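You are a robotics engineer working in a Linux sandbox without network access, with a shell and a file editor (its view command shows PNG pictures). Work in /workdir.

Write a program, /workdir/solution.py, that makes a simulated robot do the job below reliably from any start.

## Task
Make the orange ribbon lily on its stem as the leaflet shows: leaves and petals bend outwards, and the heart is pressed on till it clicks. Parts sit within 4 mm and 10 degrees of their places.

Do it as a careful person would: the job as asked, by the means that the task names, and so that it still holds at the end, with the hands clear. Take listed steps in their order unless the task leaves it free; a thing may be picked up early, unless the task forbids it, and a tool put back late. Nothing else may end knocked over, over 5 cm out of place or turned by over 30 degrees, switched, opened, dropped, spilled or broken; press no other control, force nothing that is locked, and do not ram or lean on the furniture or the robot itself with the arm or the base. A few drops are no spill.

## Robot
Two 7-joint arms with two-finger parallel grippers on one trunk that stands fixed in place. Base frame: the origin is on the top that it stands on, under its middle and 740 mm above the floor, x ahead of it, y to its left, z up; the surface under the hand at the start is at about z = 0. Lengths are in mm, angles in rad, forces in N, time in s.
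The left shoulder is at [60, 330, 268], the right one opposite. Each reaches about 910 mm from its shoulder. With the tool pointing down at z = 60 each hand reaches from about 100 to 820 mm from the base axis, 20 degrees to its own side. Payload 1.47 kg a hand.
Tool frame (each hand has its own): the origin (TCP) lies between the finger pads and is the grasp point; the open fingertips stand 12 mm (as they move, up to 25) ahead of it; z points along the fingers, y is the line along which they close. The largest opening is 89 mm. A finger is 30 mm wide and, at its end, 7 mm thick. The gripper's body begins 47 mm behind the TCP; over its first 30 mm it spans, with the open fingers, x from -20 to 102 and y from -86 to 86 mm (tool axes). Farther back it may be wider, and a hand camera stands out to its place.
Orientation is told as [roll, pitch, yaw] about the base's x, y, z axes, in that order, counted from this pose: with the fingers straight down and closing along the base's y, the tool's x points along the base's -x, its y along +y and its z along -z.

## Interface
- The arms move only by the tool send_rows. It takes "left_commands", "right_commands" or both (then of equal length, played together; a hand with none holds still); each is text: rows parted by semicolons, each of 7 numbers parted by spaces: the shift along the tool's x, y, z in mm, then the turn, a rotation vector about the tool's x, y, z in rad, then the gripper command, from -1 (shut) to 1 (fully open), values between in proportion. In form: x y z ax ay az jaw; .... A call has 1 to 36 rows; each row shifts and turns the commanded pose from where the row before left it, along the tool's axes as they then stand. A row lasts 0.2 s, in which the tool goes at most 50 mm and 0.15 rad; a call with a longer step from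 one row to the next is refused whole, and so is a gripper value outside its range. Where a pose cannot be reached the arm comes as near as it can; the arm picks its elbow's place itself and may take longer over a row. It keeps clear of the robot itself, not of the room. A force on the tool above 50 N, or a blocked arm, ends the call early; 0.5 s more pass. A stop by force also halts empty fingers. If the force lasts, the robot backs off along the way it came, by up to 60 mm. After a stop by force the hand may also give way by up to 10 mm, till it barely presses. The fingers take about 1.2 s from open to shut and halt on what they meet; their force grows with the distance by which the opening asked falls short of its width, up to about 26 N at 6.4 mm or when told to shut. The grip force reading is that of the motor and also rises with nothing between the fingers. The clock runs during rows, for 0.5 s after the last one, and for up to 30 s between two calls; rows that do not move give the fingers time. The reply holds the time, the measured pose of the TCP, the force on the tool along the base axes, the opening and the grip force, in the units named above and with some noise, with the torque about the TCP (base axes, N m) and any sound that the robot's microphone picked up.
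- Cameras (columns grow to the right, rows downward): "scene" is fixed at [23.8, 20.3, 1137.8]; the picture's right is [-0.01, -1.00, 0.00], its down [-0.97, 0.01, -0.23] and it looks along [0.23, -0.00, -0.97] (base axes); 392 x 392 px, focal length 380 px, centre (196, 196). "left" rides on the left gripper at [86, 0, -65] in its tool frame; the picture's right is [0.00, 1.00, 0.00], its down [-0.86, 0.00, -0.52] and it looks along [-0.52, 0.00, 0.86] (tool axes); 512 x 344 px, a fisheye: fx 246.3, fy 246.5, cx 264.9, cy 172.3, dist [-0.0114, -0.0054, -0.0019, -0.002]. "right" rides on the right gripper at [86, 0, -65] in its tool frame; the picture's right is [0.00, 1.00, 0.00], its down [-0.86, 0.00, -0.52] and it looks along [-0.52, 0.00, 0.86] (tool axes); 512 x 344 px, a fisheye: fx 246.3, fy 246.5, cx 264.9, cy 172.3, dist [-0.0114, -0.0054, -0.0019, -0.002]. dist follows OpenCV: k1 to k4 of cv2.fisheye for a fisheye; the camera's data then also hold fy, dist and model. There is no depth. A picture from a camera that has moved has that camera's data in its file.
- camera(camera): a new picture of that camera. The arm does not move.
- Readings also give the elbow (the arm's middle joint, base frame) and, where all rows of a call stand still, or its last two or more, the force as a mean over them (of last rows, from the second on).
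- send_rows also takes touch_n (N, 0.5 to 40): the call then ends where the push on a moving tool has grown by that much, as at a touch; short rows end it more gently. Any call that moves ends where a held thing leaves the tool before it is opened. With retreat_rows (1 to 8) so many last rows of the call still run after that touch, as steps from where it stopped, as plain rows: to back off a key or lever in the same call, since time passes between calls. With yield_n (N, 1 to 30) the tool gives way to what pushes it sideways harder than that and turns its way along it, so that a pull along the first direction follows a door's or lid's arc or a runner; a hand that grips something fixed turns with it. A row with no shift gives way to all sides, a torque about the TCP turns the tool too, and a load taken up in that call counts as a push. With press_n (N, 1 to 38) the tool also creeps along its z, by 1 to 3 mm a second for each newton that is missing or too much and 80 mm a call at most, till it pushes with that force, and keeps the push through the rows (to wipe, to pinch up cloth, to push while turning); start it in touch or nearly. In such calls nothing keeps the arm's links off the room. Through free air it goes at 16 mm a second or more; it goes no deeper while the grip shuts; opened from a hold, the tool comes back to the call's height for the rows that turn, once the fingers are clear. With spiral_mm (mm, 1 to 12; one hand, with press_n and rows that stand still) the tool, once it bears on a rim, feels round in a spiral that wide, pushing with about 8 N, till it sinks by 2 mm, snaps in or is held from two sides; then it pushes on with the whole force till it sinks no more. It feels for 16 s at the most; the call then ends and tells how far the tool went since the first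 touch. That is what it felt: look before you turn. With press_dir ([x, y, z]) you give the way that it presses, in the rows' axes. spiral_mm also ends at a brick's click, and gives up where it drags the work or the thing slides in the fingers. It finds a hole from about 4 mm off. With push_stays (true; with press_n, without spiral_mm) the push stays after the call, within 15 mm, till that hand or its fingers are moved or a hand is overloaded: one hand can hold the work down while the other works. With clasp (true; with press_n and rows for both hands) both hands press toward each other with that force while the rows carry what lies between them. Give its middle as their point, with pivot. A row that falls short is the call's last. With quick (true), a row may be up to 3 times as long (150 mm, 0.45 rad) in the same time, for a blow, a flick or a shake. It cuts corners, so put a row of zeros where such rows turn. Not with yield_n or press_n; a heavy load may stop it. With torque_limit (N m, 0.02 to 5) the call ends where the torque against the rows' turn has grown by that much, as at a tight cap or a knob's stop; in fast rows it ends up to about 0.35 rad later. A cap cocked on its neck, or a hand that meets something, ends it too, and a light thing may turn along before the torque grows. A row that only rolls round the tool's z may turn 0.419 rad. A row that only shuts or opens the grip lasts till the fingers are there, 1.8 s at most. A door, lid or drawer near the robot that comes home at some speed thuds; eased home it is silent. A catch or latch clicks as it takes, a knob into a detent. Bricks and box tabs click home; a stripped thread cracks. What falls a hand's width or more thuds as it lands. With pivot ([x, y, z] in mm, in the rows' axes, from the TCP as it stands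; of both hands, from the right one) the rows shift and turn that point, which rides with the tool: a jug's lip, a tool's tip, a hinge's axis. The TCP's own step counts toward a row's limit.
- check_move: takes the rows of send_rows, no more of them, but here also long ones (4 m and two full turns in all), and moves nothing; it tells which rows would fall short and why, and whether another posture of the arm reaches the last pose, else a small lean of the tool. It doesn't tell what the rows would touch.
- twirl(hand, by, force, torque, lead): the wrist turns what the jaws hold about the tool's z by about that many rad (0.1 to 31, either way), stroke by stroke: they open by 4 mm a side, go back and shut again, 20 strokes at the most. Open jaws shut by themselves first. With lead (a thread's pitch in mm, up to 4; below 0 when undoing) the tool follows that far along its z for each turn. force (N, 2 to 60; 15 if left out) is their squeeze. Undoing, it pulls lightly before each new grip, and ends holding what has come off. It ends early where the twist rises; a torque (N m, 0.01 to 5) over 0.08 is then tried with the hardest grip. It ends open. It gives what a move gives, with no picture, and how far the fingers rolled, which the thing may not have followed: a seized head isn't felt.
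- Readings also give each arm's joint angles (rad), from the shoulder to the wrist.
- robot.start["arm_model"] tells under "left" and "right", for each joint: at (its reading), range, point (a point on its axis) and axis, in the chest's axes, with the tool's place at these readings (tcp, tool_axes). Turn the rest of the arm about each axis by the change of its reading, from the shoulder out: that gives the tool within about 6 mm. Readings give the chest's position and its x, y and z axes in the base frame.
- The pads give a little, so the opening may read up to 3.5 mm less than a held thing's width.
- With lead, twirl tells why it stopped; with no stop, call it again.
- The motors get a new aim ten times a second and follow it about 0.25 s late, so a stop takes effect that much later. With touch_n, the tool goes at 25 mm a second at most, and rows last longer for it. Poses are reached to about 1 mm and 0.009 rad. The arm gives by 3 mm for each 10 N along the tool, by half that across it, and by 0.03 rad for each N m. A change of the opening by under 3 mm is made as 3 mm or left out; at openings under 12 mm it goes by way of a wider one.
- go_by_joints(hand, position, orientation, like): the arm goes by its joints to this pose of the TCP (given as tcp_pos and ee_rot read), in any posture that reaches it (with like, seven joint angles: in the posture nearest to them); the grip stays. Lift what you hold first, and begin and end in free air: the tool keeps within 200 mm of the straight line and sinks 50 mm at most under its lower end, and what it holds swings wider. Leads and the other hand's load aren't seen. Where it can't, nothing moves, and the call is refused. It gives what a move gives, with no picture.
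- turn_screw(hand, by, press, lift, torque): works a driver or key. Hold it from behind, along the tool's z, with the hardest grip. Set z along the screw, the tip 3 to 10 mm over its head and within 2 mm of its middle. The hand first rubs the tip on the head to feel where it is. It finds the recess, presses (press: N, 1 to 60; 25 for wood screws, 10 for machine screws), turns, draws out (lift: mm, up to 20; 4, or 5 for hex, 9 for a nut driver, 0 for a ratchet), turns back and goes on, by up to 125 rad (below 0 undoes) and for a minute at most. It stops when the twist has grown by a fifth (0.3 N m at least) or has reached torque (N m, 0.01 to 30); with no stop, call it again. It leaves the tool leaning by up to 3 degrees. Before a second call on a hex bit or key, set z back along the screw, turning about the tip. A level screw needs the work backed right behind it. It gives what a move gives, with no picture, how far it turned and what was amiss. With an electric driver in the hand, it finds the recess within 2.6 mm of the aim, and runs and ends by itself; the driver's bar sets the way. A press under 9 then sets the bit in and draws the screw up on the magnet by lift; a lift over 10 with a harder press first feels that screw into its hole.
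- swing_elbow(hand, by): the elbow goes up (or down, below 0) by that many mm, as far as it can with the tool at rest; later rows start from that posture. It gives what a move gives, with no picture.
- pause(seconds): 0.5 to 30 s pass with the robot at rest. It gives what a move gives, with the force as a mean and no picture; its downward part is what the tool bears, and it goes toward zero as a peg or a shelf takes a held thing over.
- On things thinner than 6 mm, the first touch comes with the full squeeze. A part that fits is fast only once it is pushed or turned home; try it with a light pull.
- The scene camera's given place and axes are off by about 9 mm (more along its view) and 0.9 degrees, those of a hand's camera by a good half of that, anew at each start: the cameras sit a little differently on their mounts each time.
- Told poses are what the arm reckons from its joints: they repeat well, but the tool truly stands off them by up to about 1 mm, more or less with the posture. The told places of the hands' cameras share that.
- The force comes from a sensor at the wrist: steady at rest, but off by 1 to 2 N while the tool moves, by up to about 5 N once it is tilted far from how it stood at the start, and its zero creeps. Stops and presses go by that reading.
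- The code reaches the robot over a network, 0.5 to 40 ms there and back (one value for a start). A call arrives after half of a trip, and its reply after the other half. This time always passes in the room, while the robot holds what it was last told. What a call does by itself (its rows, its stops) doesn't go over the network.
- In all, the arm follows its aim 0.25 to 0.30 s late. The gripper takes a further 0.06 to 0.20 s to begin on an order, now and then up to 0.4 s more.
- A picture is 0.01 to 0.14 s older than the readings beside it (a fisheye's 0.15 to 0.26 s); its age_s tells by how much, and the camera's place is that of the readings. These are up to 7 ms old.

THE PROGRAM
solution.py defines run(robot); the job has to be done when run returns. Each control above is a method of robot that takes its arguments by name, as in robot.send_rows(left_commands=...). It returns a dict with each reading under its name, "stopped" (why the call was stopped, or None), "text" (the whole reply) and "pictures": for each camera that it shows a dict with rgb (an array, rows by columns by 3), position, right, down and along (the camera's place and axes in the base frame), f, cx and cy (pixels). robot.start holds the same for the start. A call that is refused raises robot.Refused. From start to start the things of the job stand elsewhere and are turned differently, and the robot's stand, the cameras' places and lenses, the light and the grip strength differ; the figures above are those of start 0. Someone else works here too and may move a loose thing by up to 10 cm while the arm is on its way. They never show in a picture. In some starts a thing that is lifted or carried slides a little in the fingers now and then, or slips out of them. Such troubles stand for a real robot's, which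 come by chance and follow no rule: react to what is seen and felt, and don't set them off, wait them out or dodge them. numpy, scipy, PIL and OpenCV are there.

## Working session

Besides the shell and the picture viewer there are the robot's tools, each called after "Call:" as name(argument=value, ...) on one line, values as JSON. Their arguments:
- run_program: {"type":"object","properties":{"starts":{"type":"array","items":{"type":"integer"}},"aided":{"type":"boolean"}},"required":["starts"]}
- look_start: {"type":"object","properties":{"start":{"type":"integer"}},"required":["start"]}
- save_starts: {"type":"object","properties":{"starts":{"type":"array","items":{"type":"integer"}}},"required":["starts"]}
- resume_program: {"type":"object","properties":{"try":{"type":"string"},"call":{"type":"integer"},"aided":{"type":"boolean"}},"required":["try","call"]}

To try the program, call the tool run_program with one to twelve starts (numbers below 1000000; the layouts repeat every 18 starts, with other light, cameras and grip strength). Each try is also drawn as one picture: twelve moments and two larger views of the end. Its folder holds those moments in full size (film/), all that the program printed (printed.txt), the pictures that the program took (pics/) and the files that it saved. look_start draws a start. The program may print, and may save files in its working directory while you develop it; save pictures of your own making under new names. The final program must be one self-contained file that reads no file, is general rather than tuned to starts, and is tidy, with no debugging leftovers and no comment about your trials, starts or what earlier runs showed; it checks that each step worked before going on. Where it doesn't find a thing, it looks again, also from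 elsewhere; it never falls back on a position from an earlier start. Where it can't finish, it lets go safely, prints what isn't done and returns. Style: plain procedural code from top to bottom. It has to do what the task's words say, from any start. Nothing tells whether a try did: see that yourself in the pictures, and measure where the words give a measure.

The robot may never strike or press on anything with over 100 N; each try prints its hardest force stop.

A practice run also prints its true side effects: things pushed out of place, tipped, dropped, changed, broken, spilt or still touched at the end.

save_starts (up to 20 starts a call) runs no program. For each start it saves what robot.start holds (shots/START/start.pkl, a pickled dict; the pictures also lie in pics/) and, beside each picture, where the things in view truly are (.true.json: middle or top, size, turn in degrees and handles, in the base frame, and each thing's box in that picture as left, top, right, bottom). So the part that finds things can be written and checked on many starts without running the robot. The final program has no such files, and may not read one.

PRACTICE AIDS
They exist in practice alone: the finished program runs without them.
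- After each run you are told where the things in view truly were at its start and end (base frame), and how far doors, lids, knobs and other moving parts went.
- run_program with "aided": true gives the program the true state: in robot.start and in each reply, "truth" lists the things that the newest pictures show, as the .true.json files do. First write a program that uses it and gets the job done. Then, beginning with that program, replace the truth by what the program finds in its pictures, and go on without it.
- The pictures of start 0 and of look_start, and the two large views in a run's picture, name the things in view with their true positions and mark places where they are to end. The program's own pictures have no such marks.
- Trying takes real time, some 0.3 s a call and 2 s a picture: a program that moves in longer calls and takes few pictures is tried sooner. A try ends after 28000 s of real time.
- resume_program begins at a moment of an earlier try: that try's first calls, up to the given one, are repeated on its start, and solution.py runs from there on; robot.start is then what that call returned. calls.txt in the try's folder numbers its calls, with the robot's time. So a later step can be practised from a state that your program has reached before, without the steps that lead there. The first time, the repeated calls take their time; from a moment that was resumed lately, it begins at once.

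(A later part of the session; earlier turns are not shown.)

Call:
run_program(starts=[33,34,35,36,38,39])

```text
start 33: the program ran to its end; ended at 3256 s after 1940 calls; force stops 0; side effects: none; picture: runs/027_start33/film.png
truly, at the start (base frame, mm): flower pot middle [320.0, 70.0, 86.0], turned -90.0 degrees; long satin leaf middle [484.0, -78.0, 2.0], turned 149.0 degrees; long satin leaf middle [427.0, -171.0, 41.0], turned 0.0 degrees; short satin leaf middle [417.0, -229.0, 25.0], turned 0.0 degrees; short satin leaf middle [67.0, -55.0, 3.0], turned 177.0 degrees; large petal ring middle [275.0, 279.0, 21.0], turned -49.0 degrees; wide satin petal middle [430.0, 448.0, 8.0], turned -24.0 degrees; wide satin petal middle [347.0, 340.0, 30.0], turned 0.0 degrees; wide satin petal middle [191.0, 169.0, 1.0], turned 115.0 degrees; wide satin petal middle [488.0, 248.0, 8.0], turned 97.0 degrees; wide satin petal middle [80.0, 160.0, 1.0], turned 25.0 degrees; wide satin petal middle [394.0, 182.0, 1.0], turned 31.0 degrees; small petal ring middle [209.0, 471.0, 7.0], turned -39.0 degrees; upright satin petal middle [289.0, 189.0, 2.0], turned 71.0 degrees; upright satin petal middle [323.0, -171.0, 38.0], turned 0.0 degrees; upright satin petal middle [323.0, -229.0, 38.0], turned 0.0 degrees
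truly, at the end (base frame, mm): flower pot middle [320.0, 70.0, 86.0], turned -90.0 degrees; long satin leaf middle [320.0, 122.0, 80.0], turned 90.0 degrees; long satin leaf middle [320.0, 18.0, 80.0], turned -90.0 degrees; short satin leaf middle [349.0, 70.0, 96.0], turned 0.0 degrees; short satin leaf middle [291.0, 70.0, 96.0], turned 180.0 degrees; large petal ring middle [320.0, 70.0, 142.0], turned 29.0 degrees; wide satin petal middle [360.0, 92.0, 163.0], turned 29.0 degrees; wide satin petal middle [358.0, 45.0, 163.0], turned -31.0 degrees; wide satin petal middle [282.0, 95.0, 163.0], turned 149.0 degrees; wide satin petal middle [320.0, 116.0, 163.0], turned 89.0 degrees; wide satin petal middle [280.0, 48.0, 163.0], turned -151.0 degrees; wide satin petal middle [318.0, 25.0, 163.0], turned -91.0 degrees; small petal ring middle [320.0, 70.0, 155.0], turned -91.0 degrees; upright satin petal middle [304.0, 54.0, 185.0], turned -136.0 degrees; upright satin petal middle [336.0, 54.0, 185.0], turned -46.0 degrees; upright satin petal middle [304.0, 86.0, 185.0], turned 134.0 degrees
The lily is finished.
refused 26 of 585 home 17 rounds 23 calls 1914 real 3002

start 34: the program ran to its end; ended at 4210 s after 2427 calls; force stops 0; side effects: none; picture: runs/027_start34/film.png
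truly, at the start (base frame, mm): flower pot middle [330.0, 62.0, 86.0], turned -86.0 degrees; long satin leaf middle [147.0, -195.0, 2.0], turned -75.0 degrees; long satin leaf middle [377.0, -171.0, 41.0], turned 0.0 degrees; short satin leaf middle [367.0, -229.0, 25.0], turned 0.0 degrees; short satin leaf middle [288.0, -408.0, 3.0], turned 157.0 degrees; large petal ring middle [165.0, 471.0, 14.0], turned 100.0 degrees; wide satin petal middle [531.0, 393.0, 1.0], turned 67.0 degrees; wide satin petal middle [298.0, 340.0, 29.0], turned 0.0 degrees; wide satin petal middle [107.0, 196.0, 1.0], turned 68.0 degrees; wide satin petal middle [363.0, 527.0, 1.0], turned -135.0 degrees; wide satin petal middle [454.0, 462.0, 1.0], turned -53.0 degrees; wide satin petal middle [335.0, 179.0, 1.0], turned -166.0 degrees; small petal ring middle [384.0, 390.0, 21.0], turned 178.0 degrees; upright satin petal middle [92.0, -62.0, 2.0], turned 156.0 degrees; upright satin petal middle [273.0, -171.0, 38.0], turned 0.0 degrees; upright satin petal middle [273.0, -229.0, 38.0], turned 0.0 degrees
truly, at the end (base frame, mm): flower pot middle [330.0, 62.0, 86.0], turned -86.0 degrees; long satin leaf middle [327.0, 114.0, 80.0], turned 94.0 degrees; long satin leaf middle [334.0, 10.0, 80.0], turned -86.0 degrees; short satin leaf middle [359.0, 64.0, 96.0], turned 4.0 degrees; short satin leaf middle [301.0, 60.0, 96.0], turned -176.0 degrees; large petal ring middle [330.0, 61.0, 142.0], turned 94.0 degrees; wide satin petal middle [293.0, 36.0, 163.0], turned -146.0 degrees; wide satin petal middle [327.0, 107.0, 163.0], turned 94.0 degrees; wide satin petal middle [289.0, 81.0, 163.0], turned 154.0 degrees; wide satin petal middle [368.0, 87.0, 163.0], turned 34.0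 degrees; wide satin petal middle [371.0, 42.0, 163.0], turned -26.0 degrees; wide satin petal middle [334.0, 16.0, 163.0], turned -86.0 degrees; small petal ring middle [330.0, 61.0, 155.0], turned -176.0 degrees; upright satin petal middle [346.0, 78.0, 185.0], turned 49.0 degrees; upright satin petal middle [313.0, 76.0, 185.0], turned 139.0 degrees; upright satin petal middle [348.0, 47.0, 185.0], turned -41.0 degrees
The lily is finished.
refused 38 of 802 home 17 rounds 28 calls 2389 real 3646

start 35: the program ran to its end; ended at 2951 s after 1815 calls; force stops 0; side effects: none; picture: runs/027_start35/film.png
truly, at the start (base frame, mm): flower pot middle [345.0, 52.0, 86.0], turned 97.0 degrees; long satin leaf middle [451.0, -119.0, 2.0], turned -122.0 degrees; long satin leaf middle [427.0, -221.0, 41.0], turned 0.0 degrees; short satin leaf middle [417.0, -279.0, 25.0], turned 0.0 degrees; short satin leaf middle [366.0, -405.0, 3.0], turned 97.0 degrees; large petal ring middle [465.0, 428.0, 13.0], turned 100.0 degrees; wide satin petal middle [56.0, 87.0, 1.0], turned -166.0 degrees; wide satin petal middle [347.0, 290.0, 29.0], turned 0.0 degrees; wide satin petal middle [254.0, 463.0, 1.0], turned -121.0 degrees; wide satin petal middle [219.0, 83.0, 1.0], turned -80.0 degrees; wide satin petal middle [333.0, 159.0, 1.0], turned 176.0 degrees; wide satin petal middle [250.0, 208.0, 8.0], turned -3.0 degrees; small petal ring middle [520.0, 268.0, 7.0], turned 67.0 degrees; upright satin petal middle [181.0, -54.0, 2.0], turned -121.0 degrees; upright satin petal middle [323.0, -221.0, 38.0], turned 0.0 degrees; upright satin petal middle [323.0, -279.0, 38.0], turned 0.0 degrees
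truly, at the end (base frame, mm): flower pot middle [349.0, 63.0, 86.0], turned 74.0 degrees; long satin leaf middle [363.0, 113.0, 80.0], turned 74.0 degrees; long satin leaf middle [333.0, 13.0, 80.0], turned -106.0 degrees; short satin leaf middle [320.0, 71.0, 96.0], turned 164.0 degrees; short satin leaf middle [377.0, 55.0, 96.0], turned -16.0 degrees; large petal ring middle [349.0, 62.0, 142.0], turned 15.0 degrees; wide satin petal middle [304.0, 52.0, 163.0], turned -165.0 degrees; wide satin petal middle [317.0, 95.0, 163.0], turned 135.0 degrees; wide satin petal middle [393.0, 74.0, 163.0], turned 15.0 degrees; wide satin petal middle [381.0, 30.0, 163.0], turned -46.0 degrees; wide satin petal middle [336.0, 19.0, 163.0], turned -105.0 degrees; wide satin petal middle [361.0, 106.0, 163.0], turned 75.0 degrees; small petal ring middle [349.0, 62.0, 155.0], turned -15.0 degrees; upright satin petal middle [368.0, 74.0, 185.0], turned 29.0 degrees; upright satin petal middle [337.0, 82.0, 185.0], turned 120.0 degrees; upright satin petal middle [360.0, 43.0, 185.0], turned -60.0 degrees
The lily is finished.
refused 27 of 502 home 17 rounds 21 calls 1788 real 2691

start 36: the program ran to its end; ended at 2797 s after 1744 calls; force stops 0; side effects: none; picture: runs/027_start36/film.png
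truly, at the start (base frame, mm): flower pot middle [292.0, 78.0, 86.0], turned -78.0 degrees; long satin leaf middle [501.0, -248.0, 2.0], turned -56.0 degrees; long satin leaf middle [377.0, -171.0, 41.0], turned 0.0 degrees; short satin leaf middle [367.0, -229.0, 25.0], turned 0.0 degrees; short satin leaf middle [300.0, -429.0, 3.0], turned 147.0 degrees; large petal ring middle [186.0, 359.0, 21.0], turned 92.0 degrees; wide satin petal middle [357.0, 496.0, 1.0], turned -154.0 degrees; wide satin petal middle [288.0, 312.0, 29.0], turned 9.0 degrees; wide satin petal middle [415.0, 270.0, 9.0], turned -157.0 degrees; wide satin petal middle [178.0, 200.0, 6.0], turned -54.0 degrees; wide satin petal middle [288.0, 188.0, 3.0], turned 157.0 degrees; wide satin petal middle [140.0, 474.0, 1.0], turned -160.0 degrees; small petal ring middle [127.0, 0.0, 7.0], turned 14.0 degrees; upright satin petal middle [82.0, -98.0, 2.0], turned -52.0 degrees; upright satin petal middle [273.0, -171.0, 38.0], turned 0.0 degrees; upright satin petal middle [273.0, -229.0, 38.0], turned 0.0 degrees
truly, at the end (base frame, mm): flower pot middle [292.0, 78.0, 86.0], turned -78.0 degrees; long satin leaf middle [281.0, 129.0, 80.0], turned 102.0 degrees; long satin leaf middle [302.0, 27.0, 80.0], turned -78.0 degrees; short satin leaf middle [263.0, 72.0, 96.0], turned -168.0 degrees; short satin leaf middle [320.0, 84.0, 96.0], turned 12.0 degrees; large petal ring middle [292.0, 78.0, 142.0], turned -78.0 degrees; wide satin petal middle [335.0, 64.0, 163.0], turned -18.0 degrees; wide satin petal middle [249.0, 91.0, 163.0], turned 162.0 degrees; wide satin petal middle [302.0, 33.0, 163.0], turned -78.0 degrees; wide satin petal middle [282.0, 122.0, 163.0], turned 102.0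 degrees; wide satin petal middle [326.0, 108.0, 163.0], turned 42.0 degrees; wide satin petal middle [259.0, 47.0, 163.0], turned -138.0 degrees; small petal ring middle [292.0, 78.0, 155.0], turned -78.0 degrees; upright satin petal middle [273.0, 90.0, 185.0], turned 147.0 degrees; upright satin petal middle [279.0, 59.0, 185.0], turned -123.0 degrees; upright satin petal middle [304.0, 97.0, 185.0], turned 57.0 degrees
The lily is finished.
refused 20 of 454 home 17 rounds 19 calls 1724 real 2530

start 38: the program ran to its end; ended at 2842 s after 1705 calls; force stops 0; side effects: none; picture: runs/027_start38/film.png
truly, at the start (base frame, mm): flower pot middle [341.0, 96.0, 86.0], turned -89.0 degrees; long satin leaf middle [182.0, -164.0, 2.0], turned -29.0 degrees; long satin leaf middle [400.0, -102.0, 41.0], turned 3.0 degrees; short satin leaf middle [392.0, -161.0, 25.0], turned 3.0 degrees; short satin leaf middle [388.0, -335.0, 3.0], turned 22.0 degrees; large petal ring middle [339.0, 542.0, 7.0], turned 48.0 degrees; wide satin petal middle [465.0, 343.0, 8.0], turned 156.0 degrees; wide satin petal middle [347.0, 390.0, 30.0], turned 0.0 degrees; wide satin petal middle [453.0, 188.0, 1.0], turned -99.0 degrees; wide satin petal middle [118.0, 477.0, 1.0], turned -148.0 degrees; wide satin petal middle [226.0, 217.0, 1.0], turned 141.0 degrees; wide satin petal middle [596.0, 353.0, 1.0], turned -18.0 degrees; small petal ring middle [232.0, 382.0, 21.0], turned -84.0 degrees; upright satin petal middle [464.0, -173.0, 9.0], turned 165.0 degrees; upright satin petal middle [295.0, -108.0, 38.0], turned 3.0 degrees; upright satin petal middle [298.0, -166.0, 38.0], turned 3.0 degrees
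truly, at the end (base frame, mm): flower pot middle [341.0, 96.0, 86.0], turned -89.0 degrees; long satin leaf middle [342.0, 44.0, 80.0], turned -89.0 degrees; long satin leaf middle [340.0, 148.0, 80.0], turned 91.0 degrees; short satin leaf middle [312.0, 96.0, 96.0], turned -179.0 degrees; short satin leaf middle [370.0, 97.0, 96.0], turned 1.0 degrees; large petal ring middle [341.0, 96.0, 142.0], turned -30.0 degrees; wide satin petal middle [340.0, 142.0, 163.0], turned 90.0 degrees; wide satin petal middle [301.0, 118.0, 163.0], turned 150.0 degrees; wide satin petal middle [380.0, 119.0, 163.0], turned 30.0 degrees; wide satin petal middle [302.0, 73.0, 163.0], turned -150.0 degrees; wide satin petal middle [342.0, 51.0, 163.0], turned -90.0 degrees; small petal ring middle [341.0, 96.0, 155.0], turned -174.0 degrees; upright satin petal middle [327.0, 78.0, 185.0], turned -129.0 degrees; upright satin petal middle [356.0, 113.0, 185.0], turned 51.0 degrees; upright satin petal middle [359.0, 82.0, 185.0], turned -39.0 degrees; upright satin petal middle [323.0, 111.0, 185.0], turned 141.0 degrees
The lily is finished.
refused 10 of 443 home 17 rounds 19 calls 1695 real 2830

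start 39: the program ran to its end; ended at 2925 s after 1837 calls; force stops 0; side effects: none; picture: runs/027_start39/film.png
truly, at the start (base frame, mm): flower pot middle [376.0, 28.0, 86.0], turned -93.0 degrees; long satin leaf middle [280.0, -390.0, 2.0], turned 19.0 degrees; long satin leaf middle [427.0, -171.0, 41.0], turned 0.0 degrees; short satin leaf middle [417.0, -229.0, 25.0], turned 0.0 degrees; short satin leaf middle [487.0, -16.0, 3.0], turned 97.0 degrees; large petal ring middle [424.0, 488.0, 14.0], turned 133.0 degrees; wide satin petal middle [262.0, 464.0, 8.0], turned -88.0 degrees; wide satin petal middle [307.0, 367.0, 29.0], turned -8.0 degrees; wide satin petal middle [278.0, 175.0, 1.0], turned 8.0 degrees; wide satin petal middle [462.0, 380.0, 8.0], turned 162.0 degrees; wide satin petal middle [408.0, 266.0, 9.0], turned 170.0 degrees; wide satin petal middle [232.0, 5.0, 1.0], turned 152.0 degrees; small petal ring middle [285.0, 271.0, 21.0], turned 165.0 degrees; upright satin petal middle [190.0, -268.0, 8.0], turned -22.0 degrees; upright satin petal middle [323.0, -171.0, 38.0], turned 0.0 degrees; upright satin petal middle [323.0, -229.0, 38.0], turned 0.0 degrees
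truly, at the end (base frame, mm): flower pot middle [376.0, 28.0, 86.0], turned -93.0 degrees; long satin leaf middle [378.0, 80.0, 80.0], turned 87.0 degrees; long satin leaf middle [373.0, -24.0, 80.0], turned -93.0 degrees; short satin leaf middle [405.0, 27.0, 96.0], turned -3.0 degrees; short satin leaf middle [347.0, 30.0, 96.0], turned 177.0 degrees; large petal ring middle [376.0, 28.0, 142.0], turned -32.0 degrees; wide satin petal middle [415.0, 5.0, 163.0], turned -33.0 degrees; wide satin petal middle [416.0, 49.0, 163.0], turned 28.0 degrees; wide satin petal middle [379.0, 74.0, 163.0], turned 88.0 degrees; wide satin petal middle [337.0, 53.0, 163.0], turned 148.0 degrees; wide satin petal middle [374.0, -17.0, 163.0], turned -92.0 degrees; wide satin petal middle [336.0, 7.0, 163.0], turned -153.0 degrees; small petal ring middle [376.0, 28.0, 155.0], turned -92.0 degrees; upright satin petal middle [393.0, 44.0, 185.0], turned 43.0 degrees; upright satin petal middle [359.0, 13.0, 185.0], turned -137.0 degrees; upright satin petal middle [391.0, 11.0, 185.0], turned -47.0 degrees
The lily is finished.
refused 19 of 536 home 17 rounds 22 calls 1818 real 2720
```

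View /workdir/runs/027_start33/film.png

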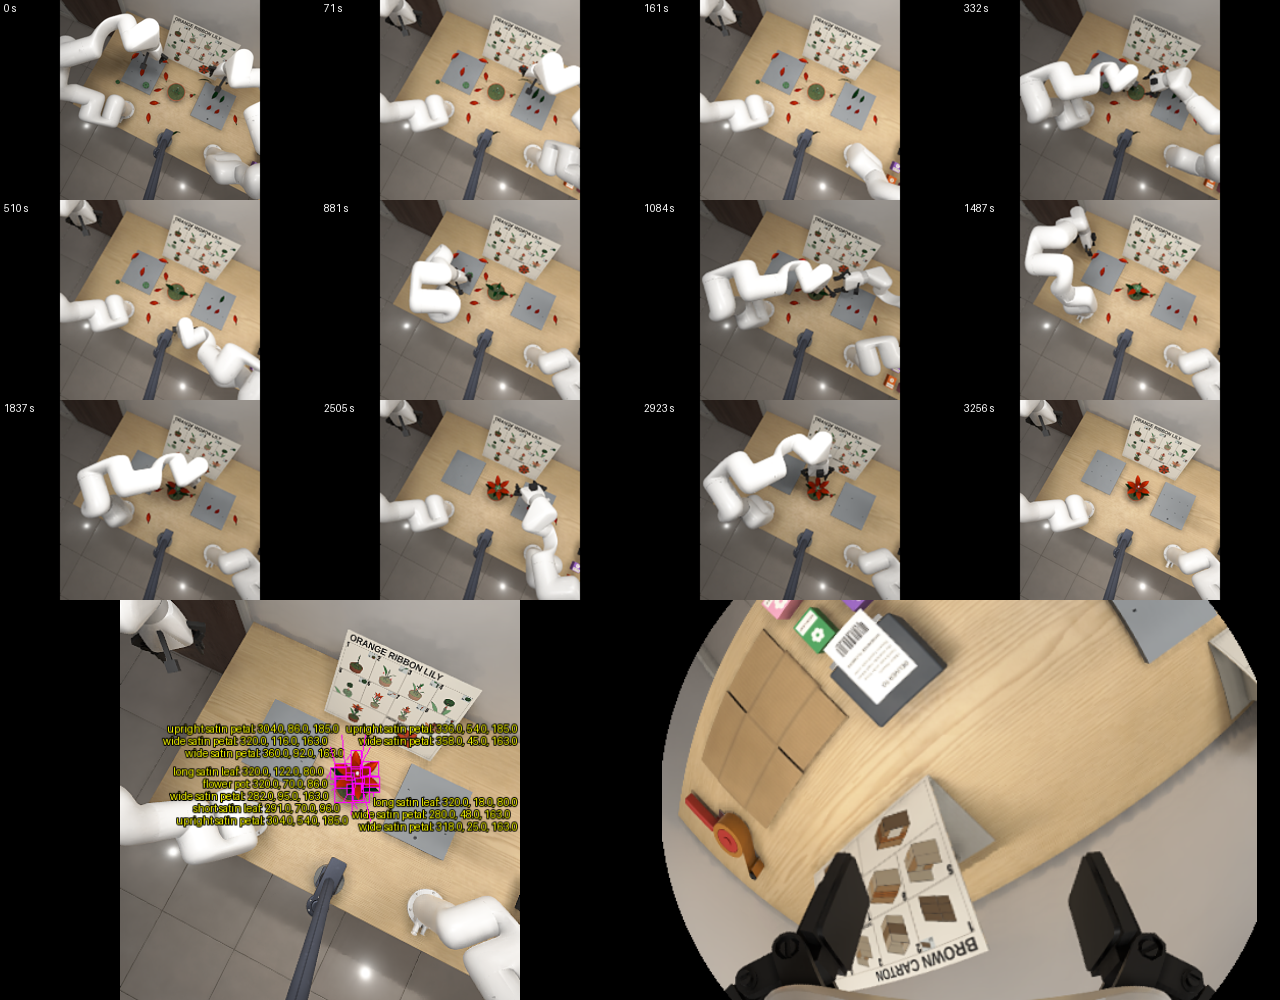

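```bash
cd /workdir; cp solution.py sol027.py; for s in 33 34 35 36 38 39; do echo == $s; grep -c . runs/027_start$s/log.txt; grep -E "SOUND|STOPPED" runs/027_start$s/log.txt | cut -c1-150; done
```

```text
== 33
553
 1882  2961    SOUND ['heard: snap']
== 34
692
  571   966    STOPPED go_by_joints stopped (left hand): the arm was blocked (arm near the robot's body); the commanded pose is now the measured one
 1357  2149    STOPPED go_by_joints stopped (left hand): the held thing left the tool; the commanded pose is now the measured one
 1391  2192    STOPPED go_by_joints stopped (left hand): the held thing left the tool; the commanded pose is now the measured one
 1391  2192    SOUND ['heard: thud']
 1428  2252    STOPPED go_by_joints stopped (left hand): the held thing left the tool; the commanded pose is now the measured one
 1428  2252    SOUND ['heard: thud']
 1497  2364    STOPPED go_by_joints stopped (left hand): the held thing left the tool; the commanded pose is now the measured one
 1497  2364    SOUND ['heard: thud']
 1756  2704    STOPPED go_by_joints stopped (right hand): the held thing left the tool; the commanded pose is now the measured one
 2356  3603    SOUND ['heard: snap']
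== 35
533
 1757  2649    SOUND ['heard: snap']
== 36
468
 1692  2484    SOUND ['heard: snap']
== 38
563
 1664  2787    SOUND ['heard: snap']
== 39
513
  932  1366    STOPPED send_rows stopped in row 1 (left hand): the held thing left the tool; the commanded pose is now the measured one
 1785  2678    SOUND ['heard: snap']
```

```bash
cd /workdir; cat sm.py | head -40; python sm.py 027 34 | cut -c1-230
```

```text
# one line per round
import sys,re,glob
run=int(sys.argv[1]); starts=sys.argv[2:] or sorted((f.split('start')[1].split('/')[0] for f in glob.glob(f'runs/{run:03d}_start*/log.txt')),key=int)
for s in starts:
    s,_,lim=s.partition(':'); out=[]; cur=None
    for l in open(f'runs/{run:03d}_start{s}/log.txt'):
        w=l.replace('np.float64','').split()
        if len(w)<3 or not w[0].isdigit():
            if 'Error' in l: out.append(l.strip()[:80])
            continue
        k=w[2]
        if k in('PART','STOCK'):
            if lim and int(w[0])>int(lim): break
            out.append(f"\n {w[0]} "+(''.join(x[0] for x in w[3:5]).replace('[','')+('^' if 'slot' in w else '') if k=='PART' else 'STOCK')); first=True
        elif not out: continue
        elif k=='refit':
            v=float(re.search(r' (\d\.\d+) \[',l).group(1))
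            if v<=.6: out.append(f'refit{v}')
        elif k=='plan' and w[3]=='None': out.append('noplan')
        elif k=='touched': out.append('t')
        elif k=='take': out.append('HO' if w[5]!='None' else 'noHO')
        elif k=='STOPPED': out.append('STOP('+('touch' if 'touch' in l else 'left' if 'left the' in l else l.split(':')[1][:25])+')')
        elif k=='SLIPPED': out.append('SLIP')
        elif k=='HOLDS': out.append('FAST')
        elif k=='SOUND': out.append(l.split('heard: ')[-1].strip("']\n"))
        elif k=='still':
            v=float(re.search(r' (\d\.\d+) \[',l).group(1))
            if v<=.4: out.append(f'gone:{w[4]}{v}')
        elif k=='register' and float(w[4])<=.45: out.append('reg'+w[4])
        elif k=='measure' and (float(w[4])<.5 or float(w[5])<.3): out.append(f'meas{w[4]}/{w[5]}')
        elif k=='no' and w[3]=='room': out.append('noroom')
        elif k=='no' and w[3]=='way' and w[5]!='look_at': out.append('noway:'+w[5])
        elif k=='feel': out.append('f')
        elif k=='occupant':
            m=re.search(r' (\d\.\d+) (\d+) (\w+)',l); out.append(m.group(1)[1:]+('' if m.group(3)=='True' else 'OUT'))
        elif k=='follow': out.append('FOLLOW')
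        elif k=='laid': out.append('laid')
        elif k=='sliding': out.append('slide')
    rounds=' '.join(out).split('\n')
    clean=[r for r in rounds if re.fullmatch(r' \d+ \w+\^? (t )?(HO )?(t )?f (f )?\.(5[6-9]|[6-9]\d?) ?',r)]
== 34 clean 13 | 457 lr refit0.28 | 473 STOCK STOP( the arm was blocked (arm) .69 .84 .69 .85 .14 | 692 sr f .5 .75 | 790 wp gone:flower0.0 f .87 | 875 wp noway:put_in f .93 | 1105 wp noroom noroom noroom noroom STOP(left) SLIP la
```

```bash
cd /workdir; cat src/m_hands.py
```

```text
# ---------------------------------------------------------------- taking parts

def force(hand):
    return reading(hand, "mean force" if f"{hand}_mean force" in STATE["reply"] else "force")


def refit(part, views, reach=0):
    """Measure a part anew, or find it within reach of where it was; tell whether the pictures show it."""
    kind, centre = part["kind"], sample_points(part).mean(0)
    standing = neighbours(centre, part)
    best = best_fit([thing_at(kind, part["T"])], views, (8, 5, 3, 2, 1.5), FREE, standing)
    if kind in RINGS:
        best = best_fit([best_ring(best, views, standing)], views, (2, 1.5), FREE, standing)
    if best["support"] < 0.8:
        rivals = [identify(views, centre, [kind], standing)]
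        for pivot, spread in itertools.product((centre, apply(part["T"], TAB * Z)), np.linspace(0.05, 0.35, 20)):
            shift, rotation = STATE["chance"].normal(0, 1, (2, 3))
            rivals.append(thing_at(kind, pose(pivot + 1.5 * shift, turn(spread * rotation)) @ pose(-pivot) @ part["T"]))
        best_fit(rivals, views, (10, 7, 5, 3), FREE, standing)
        best = best_fit([best, *sorted(rivals, key=merit_of)[-4:]], views, (5, 3, 2, 1.5), FREE, standing)
    if best["support"] < 0.6:
        best = max(best, identify(views, centre, [kind], standing, stray=25), key=merit_of)
    if best["support"] < 0.6 and reach:
        known = [thing for thing in THINGS if thing is not part]
        best = max([best, *find_parts(views, [kind], known, np.maximum(centre - reach, (-50, -900, 0)), centre + reach)], key=merit_of)
    if DEBUG: note('   refit', part['kind'], round(best['support'], 2), np.array(gap(best['T'], part['T'])), middle_of(best)); shot('refit', views, [best], standing)
    if best["support"] > 0.6:
        part["T"] = frame(best["T"][:3, 3], best["T"][:3, 2], part["T"][:3, 0]) if kind == "heart" else best["T"]
    return best["support"] > 0.6


def look_round(hand, points, distance, elevations, count, handy=None, earlier=()):
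    """Pictures of these points from so many more sides."""
    views = list(earlier)
    set_opening(hand, FULL_OPENING)
    for _ in range(count):
        view = look_at(hand, points, distance, elevations, views, handy)
        views += [view] if view else []
    return views


def follow_racks(views, point):
    """Measure anew the racks near a point, and move the parts in their slots along."""
    for rack in [thing for thing in THINGS if thing["kind"] in RACK_SLOTS and solid_distance(point, [thing["kind"]]) < 50]:
        found = best_fit([dict(rack)], views, (14, 10, 7, 5, 3, 2, 1.5), FLAT, neighbours(point, rack))
        if DEBUG: note('   rack', round(found['support'], 2), (found['T'] - rack['T'])[:3, 3])
        if found["support"] > 0.5:
            change = shifted(found["T"], (rack["T"] - found["T"])[2, 3] * Z) @ inverse(rack["T"])
            for thing in [thing for thing in THINGS if thing is rack or solid_distance(thing["T"][:3, 3], [rack["kind"]]) < -1]:
                thing["T"] = change @ thing["T"]
            mark_solids()
        STATE["stale"] |= found["support"] < 0.3


def follow_neighbours(views, part):
    """Measure anew the loose parts round a part, forget those that are gone, and enter those that have turned up."""
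    centre = sample_points(part).mean(0)
    for near in [thing for thing in neighbours(centre, part) if thing["kind"] in PARTS and not thing["home"]]:
        if np.linalg.norm(sample_points(near) - centre, axis=1).min() < 70:
            found = best_fit([dict(near)], views, (8, 5, 3, 2, 1.5), FREE, neighbours(centre, near))
            if DEBUG: note('   neighbour', near['kind'], round(found['support'], 2), round(found['sought']), np.array(gap(found['T'], near['T'])))
            if found["support"] > 0.6:
                near["T"] = grounded(found)[0]
            elif found["support"] < 0.5 and found["sought"] > 100:
                THINGS[:] = [thing for thing in THINGS if thing is not near]
    enter_parts(views, missing([*at_home(), part]), centre - 80, centre + 80, failures=1)


def examine(hand, part, handy):
    """Look at a loose part closely, and level the hand's frame on what the part rests on."""
    views = look_round(hand, sample_points(part), 175, (45, 60, 75), 3, handy)
    if len(views) < 2:
        return False
    follow_racks(views, middle_of(part))
    if STATE["stale"] or not refit(part, views, 130):
        STATE["stale"] = True
        return False
    part["T"], above = grounded(part)
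    STATE[hand]["shift"] = STATE[hand]["shift"] - above * Z
    follow_neighbours([dict(view, camera=shifted(view["camera"], -above * Z)) for view in views], part)
    if DEBUG: note('   above', round(above, 2))
    return True


def still_there(hand, thing, limit):
    """Check with one more picture that a thing is within a limit of where it was."""
    check, view = dict(thing), dict(look(hand), slack=0.01)
    standing = [near for near in neighbours(middle_of(thing), thing) if not near["home"] or thing["kind"] != "flower"]
    seen = fit([check], [view], (5, 4, 3, 2), [(1, 1, 1, 2, 2, 2)], standing)
    if DEBUG: note('   still there', thing['kind'], round(support(seen), 2), seen.sum((0, 1)), (check['T'] - thing['T'])[:3, 3])
    return seen[..., 1].sum() < 60 or support(seen) > 0.4 and gap(check["T"], thing["T"])[0] < limit


def grip(plan, part):
    """Shut the fingers on a part as planned; tell whether they hold something."""
    hand, tool = plan["hand"], part["T"] @ plan["tool"]
    if not go(hand, way_out(tool), (tool,)):
        return False
    set_opening(hand, plan["opening"])
    rest = STATE[hand]["rest"] = force(hand)
    if not still_there(hand, part, 3) or not move(hand, way_out(tool, 4), step=10, touch_n=5):
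        move(hand, way_out(tool))
        return False
    for back in (2.5, 1.5, 0.5, 0):
        step = np.round((way_out(tool, back) - tool_now(hand))[:3, 3])
        move(hand, shifted(aim(hand), step))
        if np.linalg.norm(force(hand) - rest) > 1.5:
            if DEBUG: note('   touched', back, force(hand) - rest)
            move(hand, shifted(aim(hand), -np.round(aim(hand)[:3, 2])))
            break
    if DEBUG: note('   at grasp', (tool_now(hand) - tool)[:3, 3], force(hand) - rest, reading(hand, 'opening'), plan['opening'])
    STATE[hand]["opening"] = 0.0
    move(hand, still=7)
    if DEBUG: note('   gripped', force(hand) - rest, reading(hand, 'opening'), round(plan['width'], 1), reading(hand, 'gripper_force'))
    if reading(hand, "opening") < 0.5:
        set_opening(hand, plan["opening"])
        move(hand, way_out(tool))
        return False
    held = inverse(plan["tool"])
    if part["kind"] in BLADES and 1.5 < reading(hand, "opening") < 5 and apply(plan["tool"], fingertip(0) * Z)[2] < 20:
        # The jaws have turned the flat foot square to themselves.
        foot, face = apply(held, TAB * Z), held[:3, 0] * np.sign(held[1, 0])
        held = pose(foot * (1, 0, 1), turn(unit(np.cross(face, Y)) * np.arccos(face[1]))) @ pose(-foot) @ held
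    STATE[hand].update(load=(part, held), sure="seat" in plan and abs(reading(hand, "opening") - plan["width"]) < 2.5)
    return True


def let_go(hand):
    """Open the fingers a little and draw them back."""
    opening = parted(STATE[hand]["load"][0]["kind"], reading(hand, "opening"))
    STATE[hand]["load"] = None
    set_opening(hand, opening)
    if DEBUG: note('   released', force(hand) - STATE[hand]['rest'], reading(hand, 'opening'))
    move(hand, way_out(aim(hand), 12), way_out(aim(hand)), step=12)


def lift(hand, way_up):
    """Lift a part that has just been gripped, and tell whether it came along. One that holds fast is not forced."""
    start = aim(hand)
    for height in (6, 12, 35):
        move(hand, shifted(start, height * way_up), step=height / 3)
        if DEBUG and abs((force(hand) - STATE[hand]['rest'])[2]) > 1: note('   lifting', height, force(hand) - STATE[hand]['rest'])
        if STATE[hand]["load"] and (force(hand) - STATE[hand]["rest"])[2] < -2.5:
            if DEBUG: note('   HOLDS FAST', height, force(hand) - STATE[hand]['rest'])
            move(hand, start, step=5)
            let_go(hand)
            return False
    return bool(STATE[hand]["load"])


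def pick_up(part):
    """Look at a loose part and lift it; return the hand that holds it, or None."""
    plan = plan_pick(part, HANDS)
    hand = plan["hand"] if plan else HANDS[int(middle_of(part)[1] < 0)]
    park(other(hand))
    if not examine(hand, part, part["T"] @ plan["tool"] if plan else None):
        return None
    for seat in seats_for(part["kind"]):
        if in_seat(part, seat):
            part.update(home=True, seat=seat)
            return None
    plan = plan_pick(part, [hand])
    if DEBUG: note('   plan', plan and (plan['hand'], 'seat' in plan, round(plan['cost'], 1), round(plan['width'], 1), (part['T'] @ plan['tool'])[:3, 2]))
    if not plan:
        if middle_of(part)[2] < 35:
            slide_clear(hand, part)
        return None
    way_up = part["T"][:3, 2] if in_slot(part) else Z
    return hand if grip(plan, part) and lift(hand, way_up) else None


def slide_clear(hand, part):
    """Slide a part that is too hemmed in for the fingers into the open, under the shut fingertips."""
    points, others = apply(part["T"], part["shape"]["points"]), neighbours(middle_of(part), part)
    centre = sample_points(part).mean(0)
    near = points[np.linalg.norm((points - centre)[:, :2], axis=1) < 9 + RINGS.get(part["kind"], [0])[0] / 2]
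    ways = np.array([apply(spin(Z, angle), X) for angle in range(0, 360, 15)])
    shifts = ways[:, None] * np.array([4, 10, 20, 40])[:, None]
    moved = points[::4] + shifts[:, :, None]
    obstacles = cKDTree(np.vstack([points_of(others, centre), [(0, 0, -1000)]]))
    room = np.minimum(obstacles.query(moved)[0], solid_distance(moved, set(SOLIDS) - {"table", "flower"})).min(2)
    top = np.r_[centre[:2], near[:, 2].max()]
    tools = np.array([pose(top, turn(Z * yaw) @ turn(Y * lean) @ turn(X * tilt) @ DOWN) @ pose(-fingertip(0) * Z)
                      for yaw in np.radians(range(0, 360, 30)) for lean in (-0.3, 0, 0.3) for tilt in (-0.3, 0, 0.3)])
    for way in ways[np.argsort(-np.minimum(room, 40).sum(1))[:5]]:
        cost = lean_cost(tools) * 8 + whims(part, len(tools))
        for shift in (-6 * Z, 20 * way - 6 * Z, 40 * way - 6 * Z, 40 * Z):
            cost += cramp(clearance(lifted(tools, shift), 0, others))
        options = [dict(tool=tools[k], cost=cost[k]) for k in np.argsort(cost) if cost[k] < np.inf]
        plan = handiest(options, [hand], dict(T=pose()))
        if plan and go(hand, shifted(plan["tool"], 40 * Z), (plan["tool"],)):
            set_opening(hand, 0)
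            move(hand, shifted(plan["tool"], 2 * Z), step=15)
            down = (-Z @ plan["tool"][:3, :3]).tolist()
            move(hand, still=4, press_n=3, press_dir=down)
            if DEBUG: note('   sliding', way, tool_now(hand)[:3, 3] - plan['tool'][:3, 3], force(hand))
            move(hand, shifted(tool_now(hand), 40 * way), step=4, press_n=3, press_dir=down)
            move(hand, shifted(tool_now(hand), 40 * Z), step=15)
            part["T"] = shifted(part["T"], 40 * way)
            return


def lay_down(hand):
    """Put the held part down on a free spot of the top, if there is a way to one."""
    part, grip = STATE[hand]["load"]
    spots = level_grid(0, 20).reshape(-1, 3)
    spots = spots[box_distance(spots * (1, side(hand), 1), (140, -100, -1), (560, 560, 1)) < 0]
    room = np.minimum(solid_distance(spots + Z, set(SOLIDS) - {"table"}),
                      cKDTree([middle_of(thing) for thing in THINGS if thing is not part]).query(spots)[0] - 35)
    options = []
    for k in np.argsort(STATE["chance"].random(len(spots)) * 10 - np.minimum(room, 90))[:12]:
        for yaw, lean in itertools.product(range(0, 360, 45), (-30, 0, 30)):
            tool = spin(Z, yaw) @ spin(Y, lean) @ pose(R=DOWN)
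            points = apply(tool @ grip, part["shape"]["points"])
            height = 2 - min(points[:, 2].min(), apply(tool, gripper_points(30))[:, 2].min())
            tool = shifted(tool, spots[k] - points.mean(0) * (1, 1, 0) + height * Z)
            options.append(dict(tool=tool, cost=(points[:, 2].mean() + height) / 5 - min(room[k], 90) / 20))
    cramps = cramp(clearance(column(options, "tool"), 40, in_the_way(hand)))
    options = sorted((dict(option, cost=option["cost"] + cost) for option, cost in zip(options, cramps)), key=cost_of)
    for _ in range(8):
        plan = handiest(options, [hand], dict(T=pose()))
        options = [option for option in options if plan and gap(option["tool"], plan["tool"])[0] > 40]
        if plan and go(hand, shifted(plan["tool"], 40 * Z), (plan["tool"],)):
            move(hand, plan["tool"], step=10, touch_n=4)
            if DEBUG: note('   laid down', middle_of(part))
            STATE[hand]["load"] = None
            set_opening(hand, max(reading(hand, "opening") + 12, 25))
            move(hand, way_out(aim(hand), 60), step=15)
            return


def show_part(hand):
    """Hold a part out, and let the other hand's camera measure how it sits in the fingers; tell whether that worked."""
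    part = STATE[hand]["load"][0]
    if not any(go(hand, T) for T in plan_meeting(hand)[:3]) or not STATE[hand]["load"]:
        return False
    views = look_round(other(hand), sample_points(part), 175, (0, 20, 40, 60), 3)
    STATE[hand]["sure"] = len(views) > 1 and refit(part, views)
    STATE[hand]["load"] = part, inverse(tool_now(hand)) @ part["T"]
    return STATE[hand]["sure"]


def hand_over(hand):
    """Let the other hand take the held part so that it can be put in; tell whether it did."""
    part = STATE[hand]["load"][0]
    plan = handiest(placings(part, pickings(part, GRASPS[part["kind"]], hand)), [other(hand)], part)
    if DEBUG: note('   take over', reading(hand, 'opening'), plan and (round(plan['cost'], 1), round(plan['width'], 1), (part['T'] @ plan['tool'])[:3, 2]))
    if not plan or not grip(plan, part):
        return False
    let_go(hand)
    return True


# ---------------------------------------------------------------- putting parts in

# Where to feel for a hole, one after the other: x and y in mm, and the turn in degrees.
FEELS = ((0, 0, 0), (0.7, 0, 0), (-0.7, 0, 0), (0, 0.7, 0), (0, -0.7, 0),
         (0.8, 0.8, 2), (-0.8, -0.8, 2), (0.8, -0.8, -2), (-0.8, 0.8, -2))


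def move_flower(change):
    for thing in at_home():
        thing["T"] = change @ thing["T"]
    mark_solids()


def register(views, *standing):
    """Measure the whole flower anew, and settle the cameras on it; tell whether their pictures show it."""
    flower, settled = whole_flower(), [dict(view) for view in views]
    shown = support(fit([flower], settled, (7, 5, 3, 2, 1.5), [(0.2, 0.2, 2, 3, 3, 1)], standing))
    if DEBUG: note('   register', len(views), round(shown, 2), (flower['T'] - the('pot')['T'])[:3, 3], round(gap(flower['T'], the('pot')['T'])[1], 1))
    if shown > 0.4:
        move_flower(flower["T"] @ inverse(the("pot")["T"]))
        views[:] = settled
    return shown > 0.4


def find_flower(views):
    """Find the flower where it was or where it has been moved to; tell whether that worked."""
    if register([dict(view, slack=1.0) for view in best_views(views, the("pot")["T"][:3, 3] + 60 * Z, 6)]):
        return True
    pot = find_pot(views)
    if DEBUG: note('   follow', pot and (round(pot['support'], 2), (pot['T'] - the('pot')['T'])[:3, 3], gap(pot['T'], the('pot')['T'])[1]))
    if pot:
        move_flower(pot["T"] @ inverse(the("pot")["T"]))
    return bool(pot)


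def follow_flower(hand):
    STATE["stale"] |= not find_flower(look_round(hand, np.array([the("pot")["T"][:3, 3] + 50 * Z]), 330, (55, 70), 4))


def measure(part, seat, views):
    """Measure a part and its seat finely in the same pictures; tell whether they show both."""
    base = seat["base"]
    found = [dict(part), dict(base, focus=seat["local"][:3, 3] + seat["depth"] * Z)]
    gives = [(15, 15, 15, 5, 5, 5), (0.2, 0.2, 1, 2, 2, 2) if base["kind"] == "pot" else (1, 1, 2, 2, 2, 2)]
    standing = neighbours(place_of(seat)[:3, 3], part, base)
    part_shown, seat_shown = map(support, fit(found, [dict(view) for view in views], (4, 3, 2, 1.5, 1.5), gives, standing))
    if DEBUG: note('   measure', len(views), round(part_shown, 2), round(seat_shown, 2), 'part', (found[0]['T'] - part['T'])[:3, 3], round(gap(found[0]['T'], part['T'])[1], 1), 'seat', (found[1]['T'] @ seat['local'] - place_of(seat))[:3, 3], round(gap(found[1]['T'], base['T'])[1], 1)); shot('measure', views, found, standing, part['T'][:3, 3])
    if part_shown < 0.5 or seat_shown < 0.3:
        return False
    move_flower(found[1]["T"] @ inverse(base["T"]) if base["kind"] == "pot" else pose((found[1]["T"] - base["T"])[:3, 3]))
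    part["T"], base["T"] = found[0]["T"], found[1]["T"]
    return True


def watch(hand, seat):
    """Let both cameras measure how the held part stands to its seat; tell whether that worked."""
    part, sides = STATE[hand]["load"][0], []
    points = np.array([part["T"][:3, 3], apply(part["T"], 12 * Z), place_of(seat)[:3, 3] + seat["depth"] * Z])
    for fewest in (2, 1):
        sides = look_round(other(hand), points, 200, (20, 35, 50, 65), 2, earlier=sides)
        views = [dict(view, slack=1.0) for view in sides] + [look(hand)]
        if len(sides) < fewest or not register(views, part):
            continue
        found = best_fit([dict(part)], views, (10, 7, 5, 3, 2, 1.5), (15, 15, 15, 5, 5, 5), neighbours(points[0], part))
        if DEBUG: note('   held', round(found['support'], 2), (found['T'] - part['T'])[:3, 3], round(gap(found['T'], part['T'])[1], 1))
        part["T"] = found["T"]
        if found["support"] < 0.62:
            refit(part, views)
        STATE[hand]["sure"] = measure(part, seat, views)
        if STATE[hand]["sure"]:
            STATE[hand]["load"] = part, inverse(tool_now(hand)) @ part["T"]
            return True
        carry(hand)
    return False


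def has_room(hand, seat):
    """Tell whether the held part, as it now sits in the fingers, can go straight into its seat; the other arm makes way."""
    part, grip = STATE[hand]["load"]
    tool = place_of(seat) @ inverse(grip)
    distance, angle = gap(part["T"], shifted(place_of(seat), seat["hover"]))
    options = [option for option in placings_now(hand) if gap(place_of(option["seat"]), place_of(seat))[1] < 1]
    if DEBUG and not (options and distance < 20 and angle < 20): note('   no room with this grip', len(options), distance, angle)
    if not options or distance > 20 or angle > 20 or not reachable(hand, tool):
        return False
    balls, radii = arm_balls(hand, joints_now(hand)[None])
    swept = balls + np.array([(0, 0, 0), (tool - aim(hand))[:3, 3], (way_out(tool) - aim(hand))[:3, 3]])[:, None]
    return ball_gaps(swept, radii, *arm_balls(other(hand), joints_now(other(hand))[None])).min() > 20 or park(other(hand))


def trim(hand, point, goal, upright):
    """Bring a point of the tool frame right over a goal. The arm steps by whole millimetres, so tilts do the rest."""
    tilts = np.radians(list(itertools.product((0, -0.5, 0.5), repeat=3)))
    for _ in range(6):
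        tool = tool_now(hand)
        error = goal - apply(tool, point)
        if np.linalg.norm(error[:2]) < 0.22:
            break
        rest = error - np.cross(tilts, tool[:3, :3] @ point)
        steps = np.round(rest)
        askew = np.degrees(np.linalg.norm(tilts + turn_vector(tool[:3, :3] @ upright.T), axis=1))
        k = np.argmin(np.linalg.norm((rest - steps)[:, :2], axis=1) + 0.04 * askew ** 2 + 0.02 * np.count_nonzero(tilts, 1))
        move(hand, pose(aim(hand)[:3, 3] + steps[k] * (1, 1, 0), turn(tilts[k]) @ aim(hand)[:3, :3]))


def insert(hand, seat):
    """Lower the held part into its seat by feel; tell whether it went all the way."""
    part, grip = STATE[hand]["load"]
    if not move(hand, shifted(place_of(seat) @ inverse(grip), (seat["depth"] + 3) * Z), step=10):
        return False
    rest = force(hand)
    floor, deep_enough = (1, seat["short"] + 1) if seat["short"] else (-2.5, 2.2)
    for x, y, yaw in FEELS:
        goal = place_of(seat) @ pose((x, y, (part["T"] - place_of(seat))[2, 3])) @ spin(Z, yaw)
        if yaw:
            move(hand, goal @ inverse(grip))
        trim(hand, grip[:3, 3], goal[:3, 3], (goal @ inverse(grip))[:3, :3])
        if DEBUG: trace = []
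        for _ in range(60):
            height, push = (part["T"] - place_of(seat))[2, 3], force(hand) - rest
            if DEBUG: trace.append(np.r_[apply(inverse(place_of(seat)), part['T'][:3, 3]), push @ place_of(seat)[:3, :3]])
            if push[2] > 2.5 or height < floor or not STATE[hand]["load"]:
                break
            aside = np.linalg.norm(push[:2]) > 1.5
            move(hand, shifted(aim(hand), np.round(unit(push * (1, 1, 0))) if aside else -Z))
        if DEBUG: note('   feel', x, y, yaw, len(trace), '|'.join(' '.join(f'{v:.1f}' for v in t) for k, t in enumerate(trace) if k == 0 or np.abs(t[3:]).max() > 0.7 or k == len(trace) - 1))
        if height < deep_enough or not STATE[hand]["load"]:
            break
        move(hand, shifted(aim(hand), 2 * Z))
    if seat["short"] and push[2] > 1:
        move(hand, shifted(aim(hand), 2 * Z))
    if DEBUG: note('   before release', (part['T'] - place_of(seat))[:3, 3], force(hand) - rest, reading(hand, 'opening')); STATE[hand]['rest'] = rest
    return height < deep_enough and bool(STATE[hand]["load"])


def occupant(kind, seat, views, *but):
    """The part that the pictures show in a seat; it has no support if it is found beside it."""
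    leaning = [thing_at(kind, place_of(seat) @ pose(5 * Z) @ spin(Y, lean) @ pose(-5 * Z)) for lean in ((0, 4) if kind in BLADES else (0,))]
    standing = neighbours(place_of(seat)[:3, 3], *but)
    found = best_fit(leaning, [dict(view, slack=0.3) for view in views], (4, 3, 2, 1.5), (4, 4, 4, 1, 1, 2), standing)
    if DEBUG: note('   occupant', kind, round(found['support'], 2), round(found['sought']), in_seat(found, seat), apply(inverse(place_of(seat)), found['T'][:3, 3]), np.degrees(turn_vector(place_of(seat)[:3, :3].T @ found['T'][:3, :3])))
    return dict(found, seat=seat, support=found["support"] * in_seat(found, seat))


def sits(part, seat, hand):
    """Check with both cameras that a part that has been let go sits in its seat."""
    views = [look(other(hand)), look(hand)]
    for second_look, enough in ((False, 0.55), (True, 0.45 if part["kind"] in BLADES else 0.3)):
        if second_look:
            park(hand)
            views = look_round(other(hand), sample_points(part), 200, (20, 35, 50, 65), 3)
        views = [dict(view, slack=1.0) for view in views]
        part["T"] = place_of(seat)
        register(views, part)
        found = occupant(part["kind"], seat, views, part)
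        if DEBUG: shot('sits', views, [found], neighbours(middle_of(part), part))
        if found["support"] > enough and (second_look or found["sought"] > 70):
            part["T"] = found["T"]
            return True
    return False


def put_in(hand, seat):
    """Carry the held part over its seat, put it in and let go; tell whether it came to letting go."""
    part, grip = STATE[hand]["load"]
    tool = place_of(seat) @ inverse(grip)
    hover = shifted(tool, seat["hover"])
    STATE["clicked"] &= part["kind"] != "heart"
    if not go(hand, shifted(hover, 60 * Z), (hover, tool)) or not STATE[hand]["load"]:
        return False
    if not (still_there(hand, whole_flower(), 6) and move(hand, hover, step=20, touch_n=5) and STATE[hand]["load"]
            and watch(hand, seat) and has_room(hand, seat) and insert(hand, seat)):
        move(hand, shifted(aim(hand), (hover[2, 3] + 60 - aim(hand)[2, 3]) * Z), step=10, touch_n=6)
        follow_flower(other(hand))
        return False
    let_go(hand)
    part.update(home=sits(part, seat, hand), seat=seat)
    return True


def press_home(heart):
    """Press the heart on with the shut fingertips till it clicks."""
    top = the("small ring")["T"][:3, 3] + (RING_HEIGHT + 2 + BALL_MIDDLE + BALL_RADIUS) * Z
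    tools = np.array([pose(top + fingertip(0) * Z) @ spin(Z, yaw) @ pose(R=DOWN) for yaw in range(0, 360, 15)])
    cost = cramp(clearance(lifted(tools, -4 * Z), 0, neighbours(top, heart))) + whims(heart, len(tools))
    plan = handiest([dict(tool=tools[k], cost=cost[k]) for k in np.argsort(cost)], HANDS, dict(T=pose()))
    if not plan:
        return
    hand, tool = plan["hand"], plan["tool"]
    park(other(hand))
    if not go(hand, shifted(tool, 60 * Z), (tool,)):
        return
    set_opening(hand, 0)
    if still_there(hand, whole_flower(), 4) and move(hand, shifted(tool, 5 * Z), step=10, touch_n=5):
        rest = force(hand)
        for _ in range(35):
            move(hand, shifted(aim(hand), np.round((tool - tool_now(hand))[:3, 3]) * (1, 1, 0) - Z))
            if DEBUG: note('   press', (tool_now(hand) - tool)[:3, 3], force(hand) - rest, STATE['clicked'])
            if STATE["clicked"] or (force(hand) - rest)[2] > 35 or (tool_now(hand) - tool)[2, 3] < -7:
                break
    move(hand, shifted(tool, 60 * Z), step=10)
    if not STATE["clicked"]:
        follow_flower(hand)
        heart.update(home=sits(heart, heart["seat"], hand), failures=heart["failures"] + 1)


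def install(part):
    """One attempt to get a part from where it is into a seat."""
    hand, last_chance = pick_up(part), part["failures"] + 3
    for _ in range(7):
        if not hand or not STATE[hand]["load"] or STATE["stale"]:
            break
        placing = STATE[hand]["sure"] and handiest(placings_now(hand), [hand])
        if DEBUG: note('   holding', hand, reading(hand, 'opening'), STATE[hand]['sure'], placing and round(placing['cost'], 1))
        if placing and part["failures"] <= last_chance:
            park(other(hand))
            if put_in(hand, placing["seat"]):
                break
            part["failures"] += 1
        elif part["failures"] >= last_chance:
            break
        elif show_part(hand) and hand_over(hand):
            hand = other(hand)
        else:
            part["failures"] += 1


# ---------------------------------------------------------------- the job

def inspect():
    """Look at the flower from all round and note which seats are taken; tell whether all is as it was thought to be."""
    seated, views = at_home(), []
    for hand in HANDS:
        park(other(hand))
        views += look_round(hand, np.array([middle_of(thing) for thing in seated]), 250, (15, 35, 55), 3)
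    views = [dict(view, slack=1.0) for view in views]
    if not register(views):
        STATE["stale"] = True
        return False
    for part in seated:
        if part["kind"] in BLADES:
            found = occupant(part["kind"], part["seat"], views, part)
            part["home"] = found["support"] > 0.38 or found["sought"] < 60
    if DEBUG: shot('inspect', views, seated[1:], [the('pot')])
    for kind in missing(at_home())[:1]:
        for seat in seats_for(kind)[:None if kind in BLADES else 1]:
            found = occupant(kind, seat, views)
            if found["support"] > 0.55:
                THINGS.append(dict(found, home=True))
    return all(thing["home"] for thing in seated) and len(at_home()) == len(seated)


def take_stock():
    """Look the whole top over again, and find the flower and the loose parts anew."""
    if DEBUG: note('STOCK')
    for hand in HANDS:
        set_opening(hand, FULL_OPENING)
    views = survey(320, 1)
    racks = find_racks(views)
    STATE["stale"] = not find_flower(views)
    for last in (False, True):
        THINGS[:] = at_home() + racks
        mark_solids()
        enter_parts(views, missing(THINGS), -np.inf, np.inf, failures=1)
        if last or STATE["stale"] or inspect():
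            break


def still_to_do():
    return missing(at_home()) + ["press the heart home"] * (not STATE["clicked"]) + ["check the flower"] * (not STATE["checked"])


def work():
    """Do the next step again and again, till all is done or nothing has come of many attempts."""
    fewest, attempts = len(still_to_do()), 0
    while still_to_do() and attempts < 20:
        to_do = still_to_do()
        if DEBUG: progress(to_do)
        loose = [thing for thing in THINGS if thing["kind"] == to_do[0] and not thing["home"]]
        holders = [hand for hand in HANDS if STATE[hand]["load"]]
        if holders:
            park(other(holders[0]))
            lay_down(holders[0])
        elif STATE["stale"] or to_do[0] in PARTS and not loose:
            take_stock()
        elif loose:
            part = min(loose, key=lambda thing: thing["failures"] + 0.5 * in_slot(thing))
            if DEBUG: note('PART', part['kind'], middle_of(part), 'slot' if in_slot(part) else '', part['failures'])
            install(part)
            part["failures"] += 1
        elif not STATE["clicked"]:
            press_home(the("heart"))
        else:
            STATE["checked"] = inspect()
        attempts = 0 if len(still_to_do()) < fewest else attempts + 1
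        fewest = min(fewest, len(still_to_do()))
        STATE["stale"] |= attempts % 6 == 5


def run(robot):
    begin(robot)
    build_shapes()
    build_grasps()
    try:
        if get_bearings():
            work()
    except robot.Refused as refusal:
        print(f"The robot refused a call: {refusal}")
    for hand in HANDS:
        if STATE[hand]["load"]:
            lay_down(hand)
        park(hand)
    print("Not done: " + ", ".join(still_to_do()) if still_to_do() else "The lily is finished.")
```

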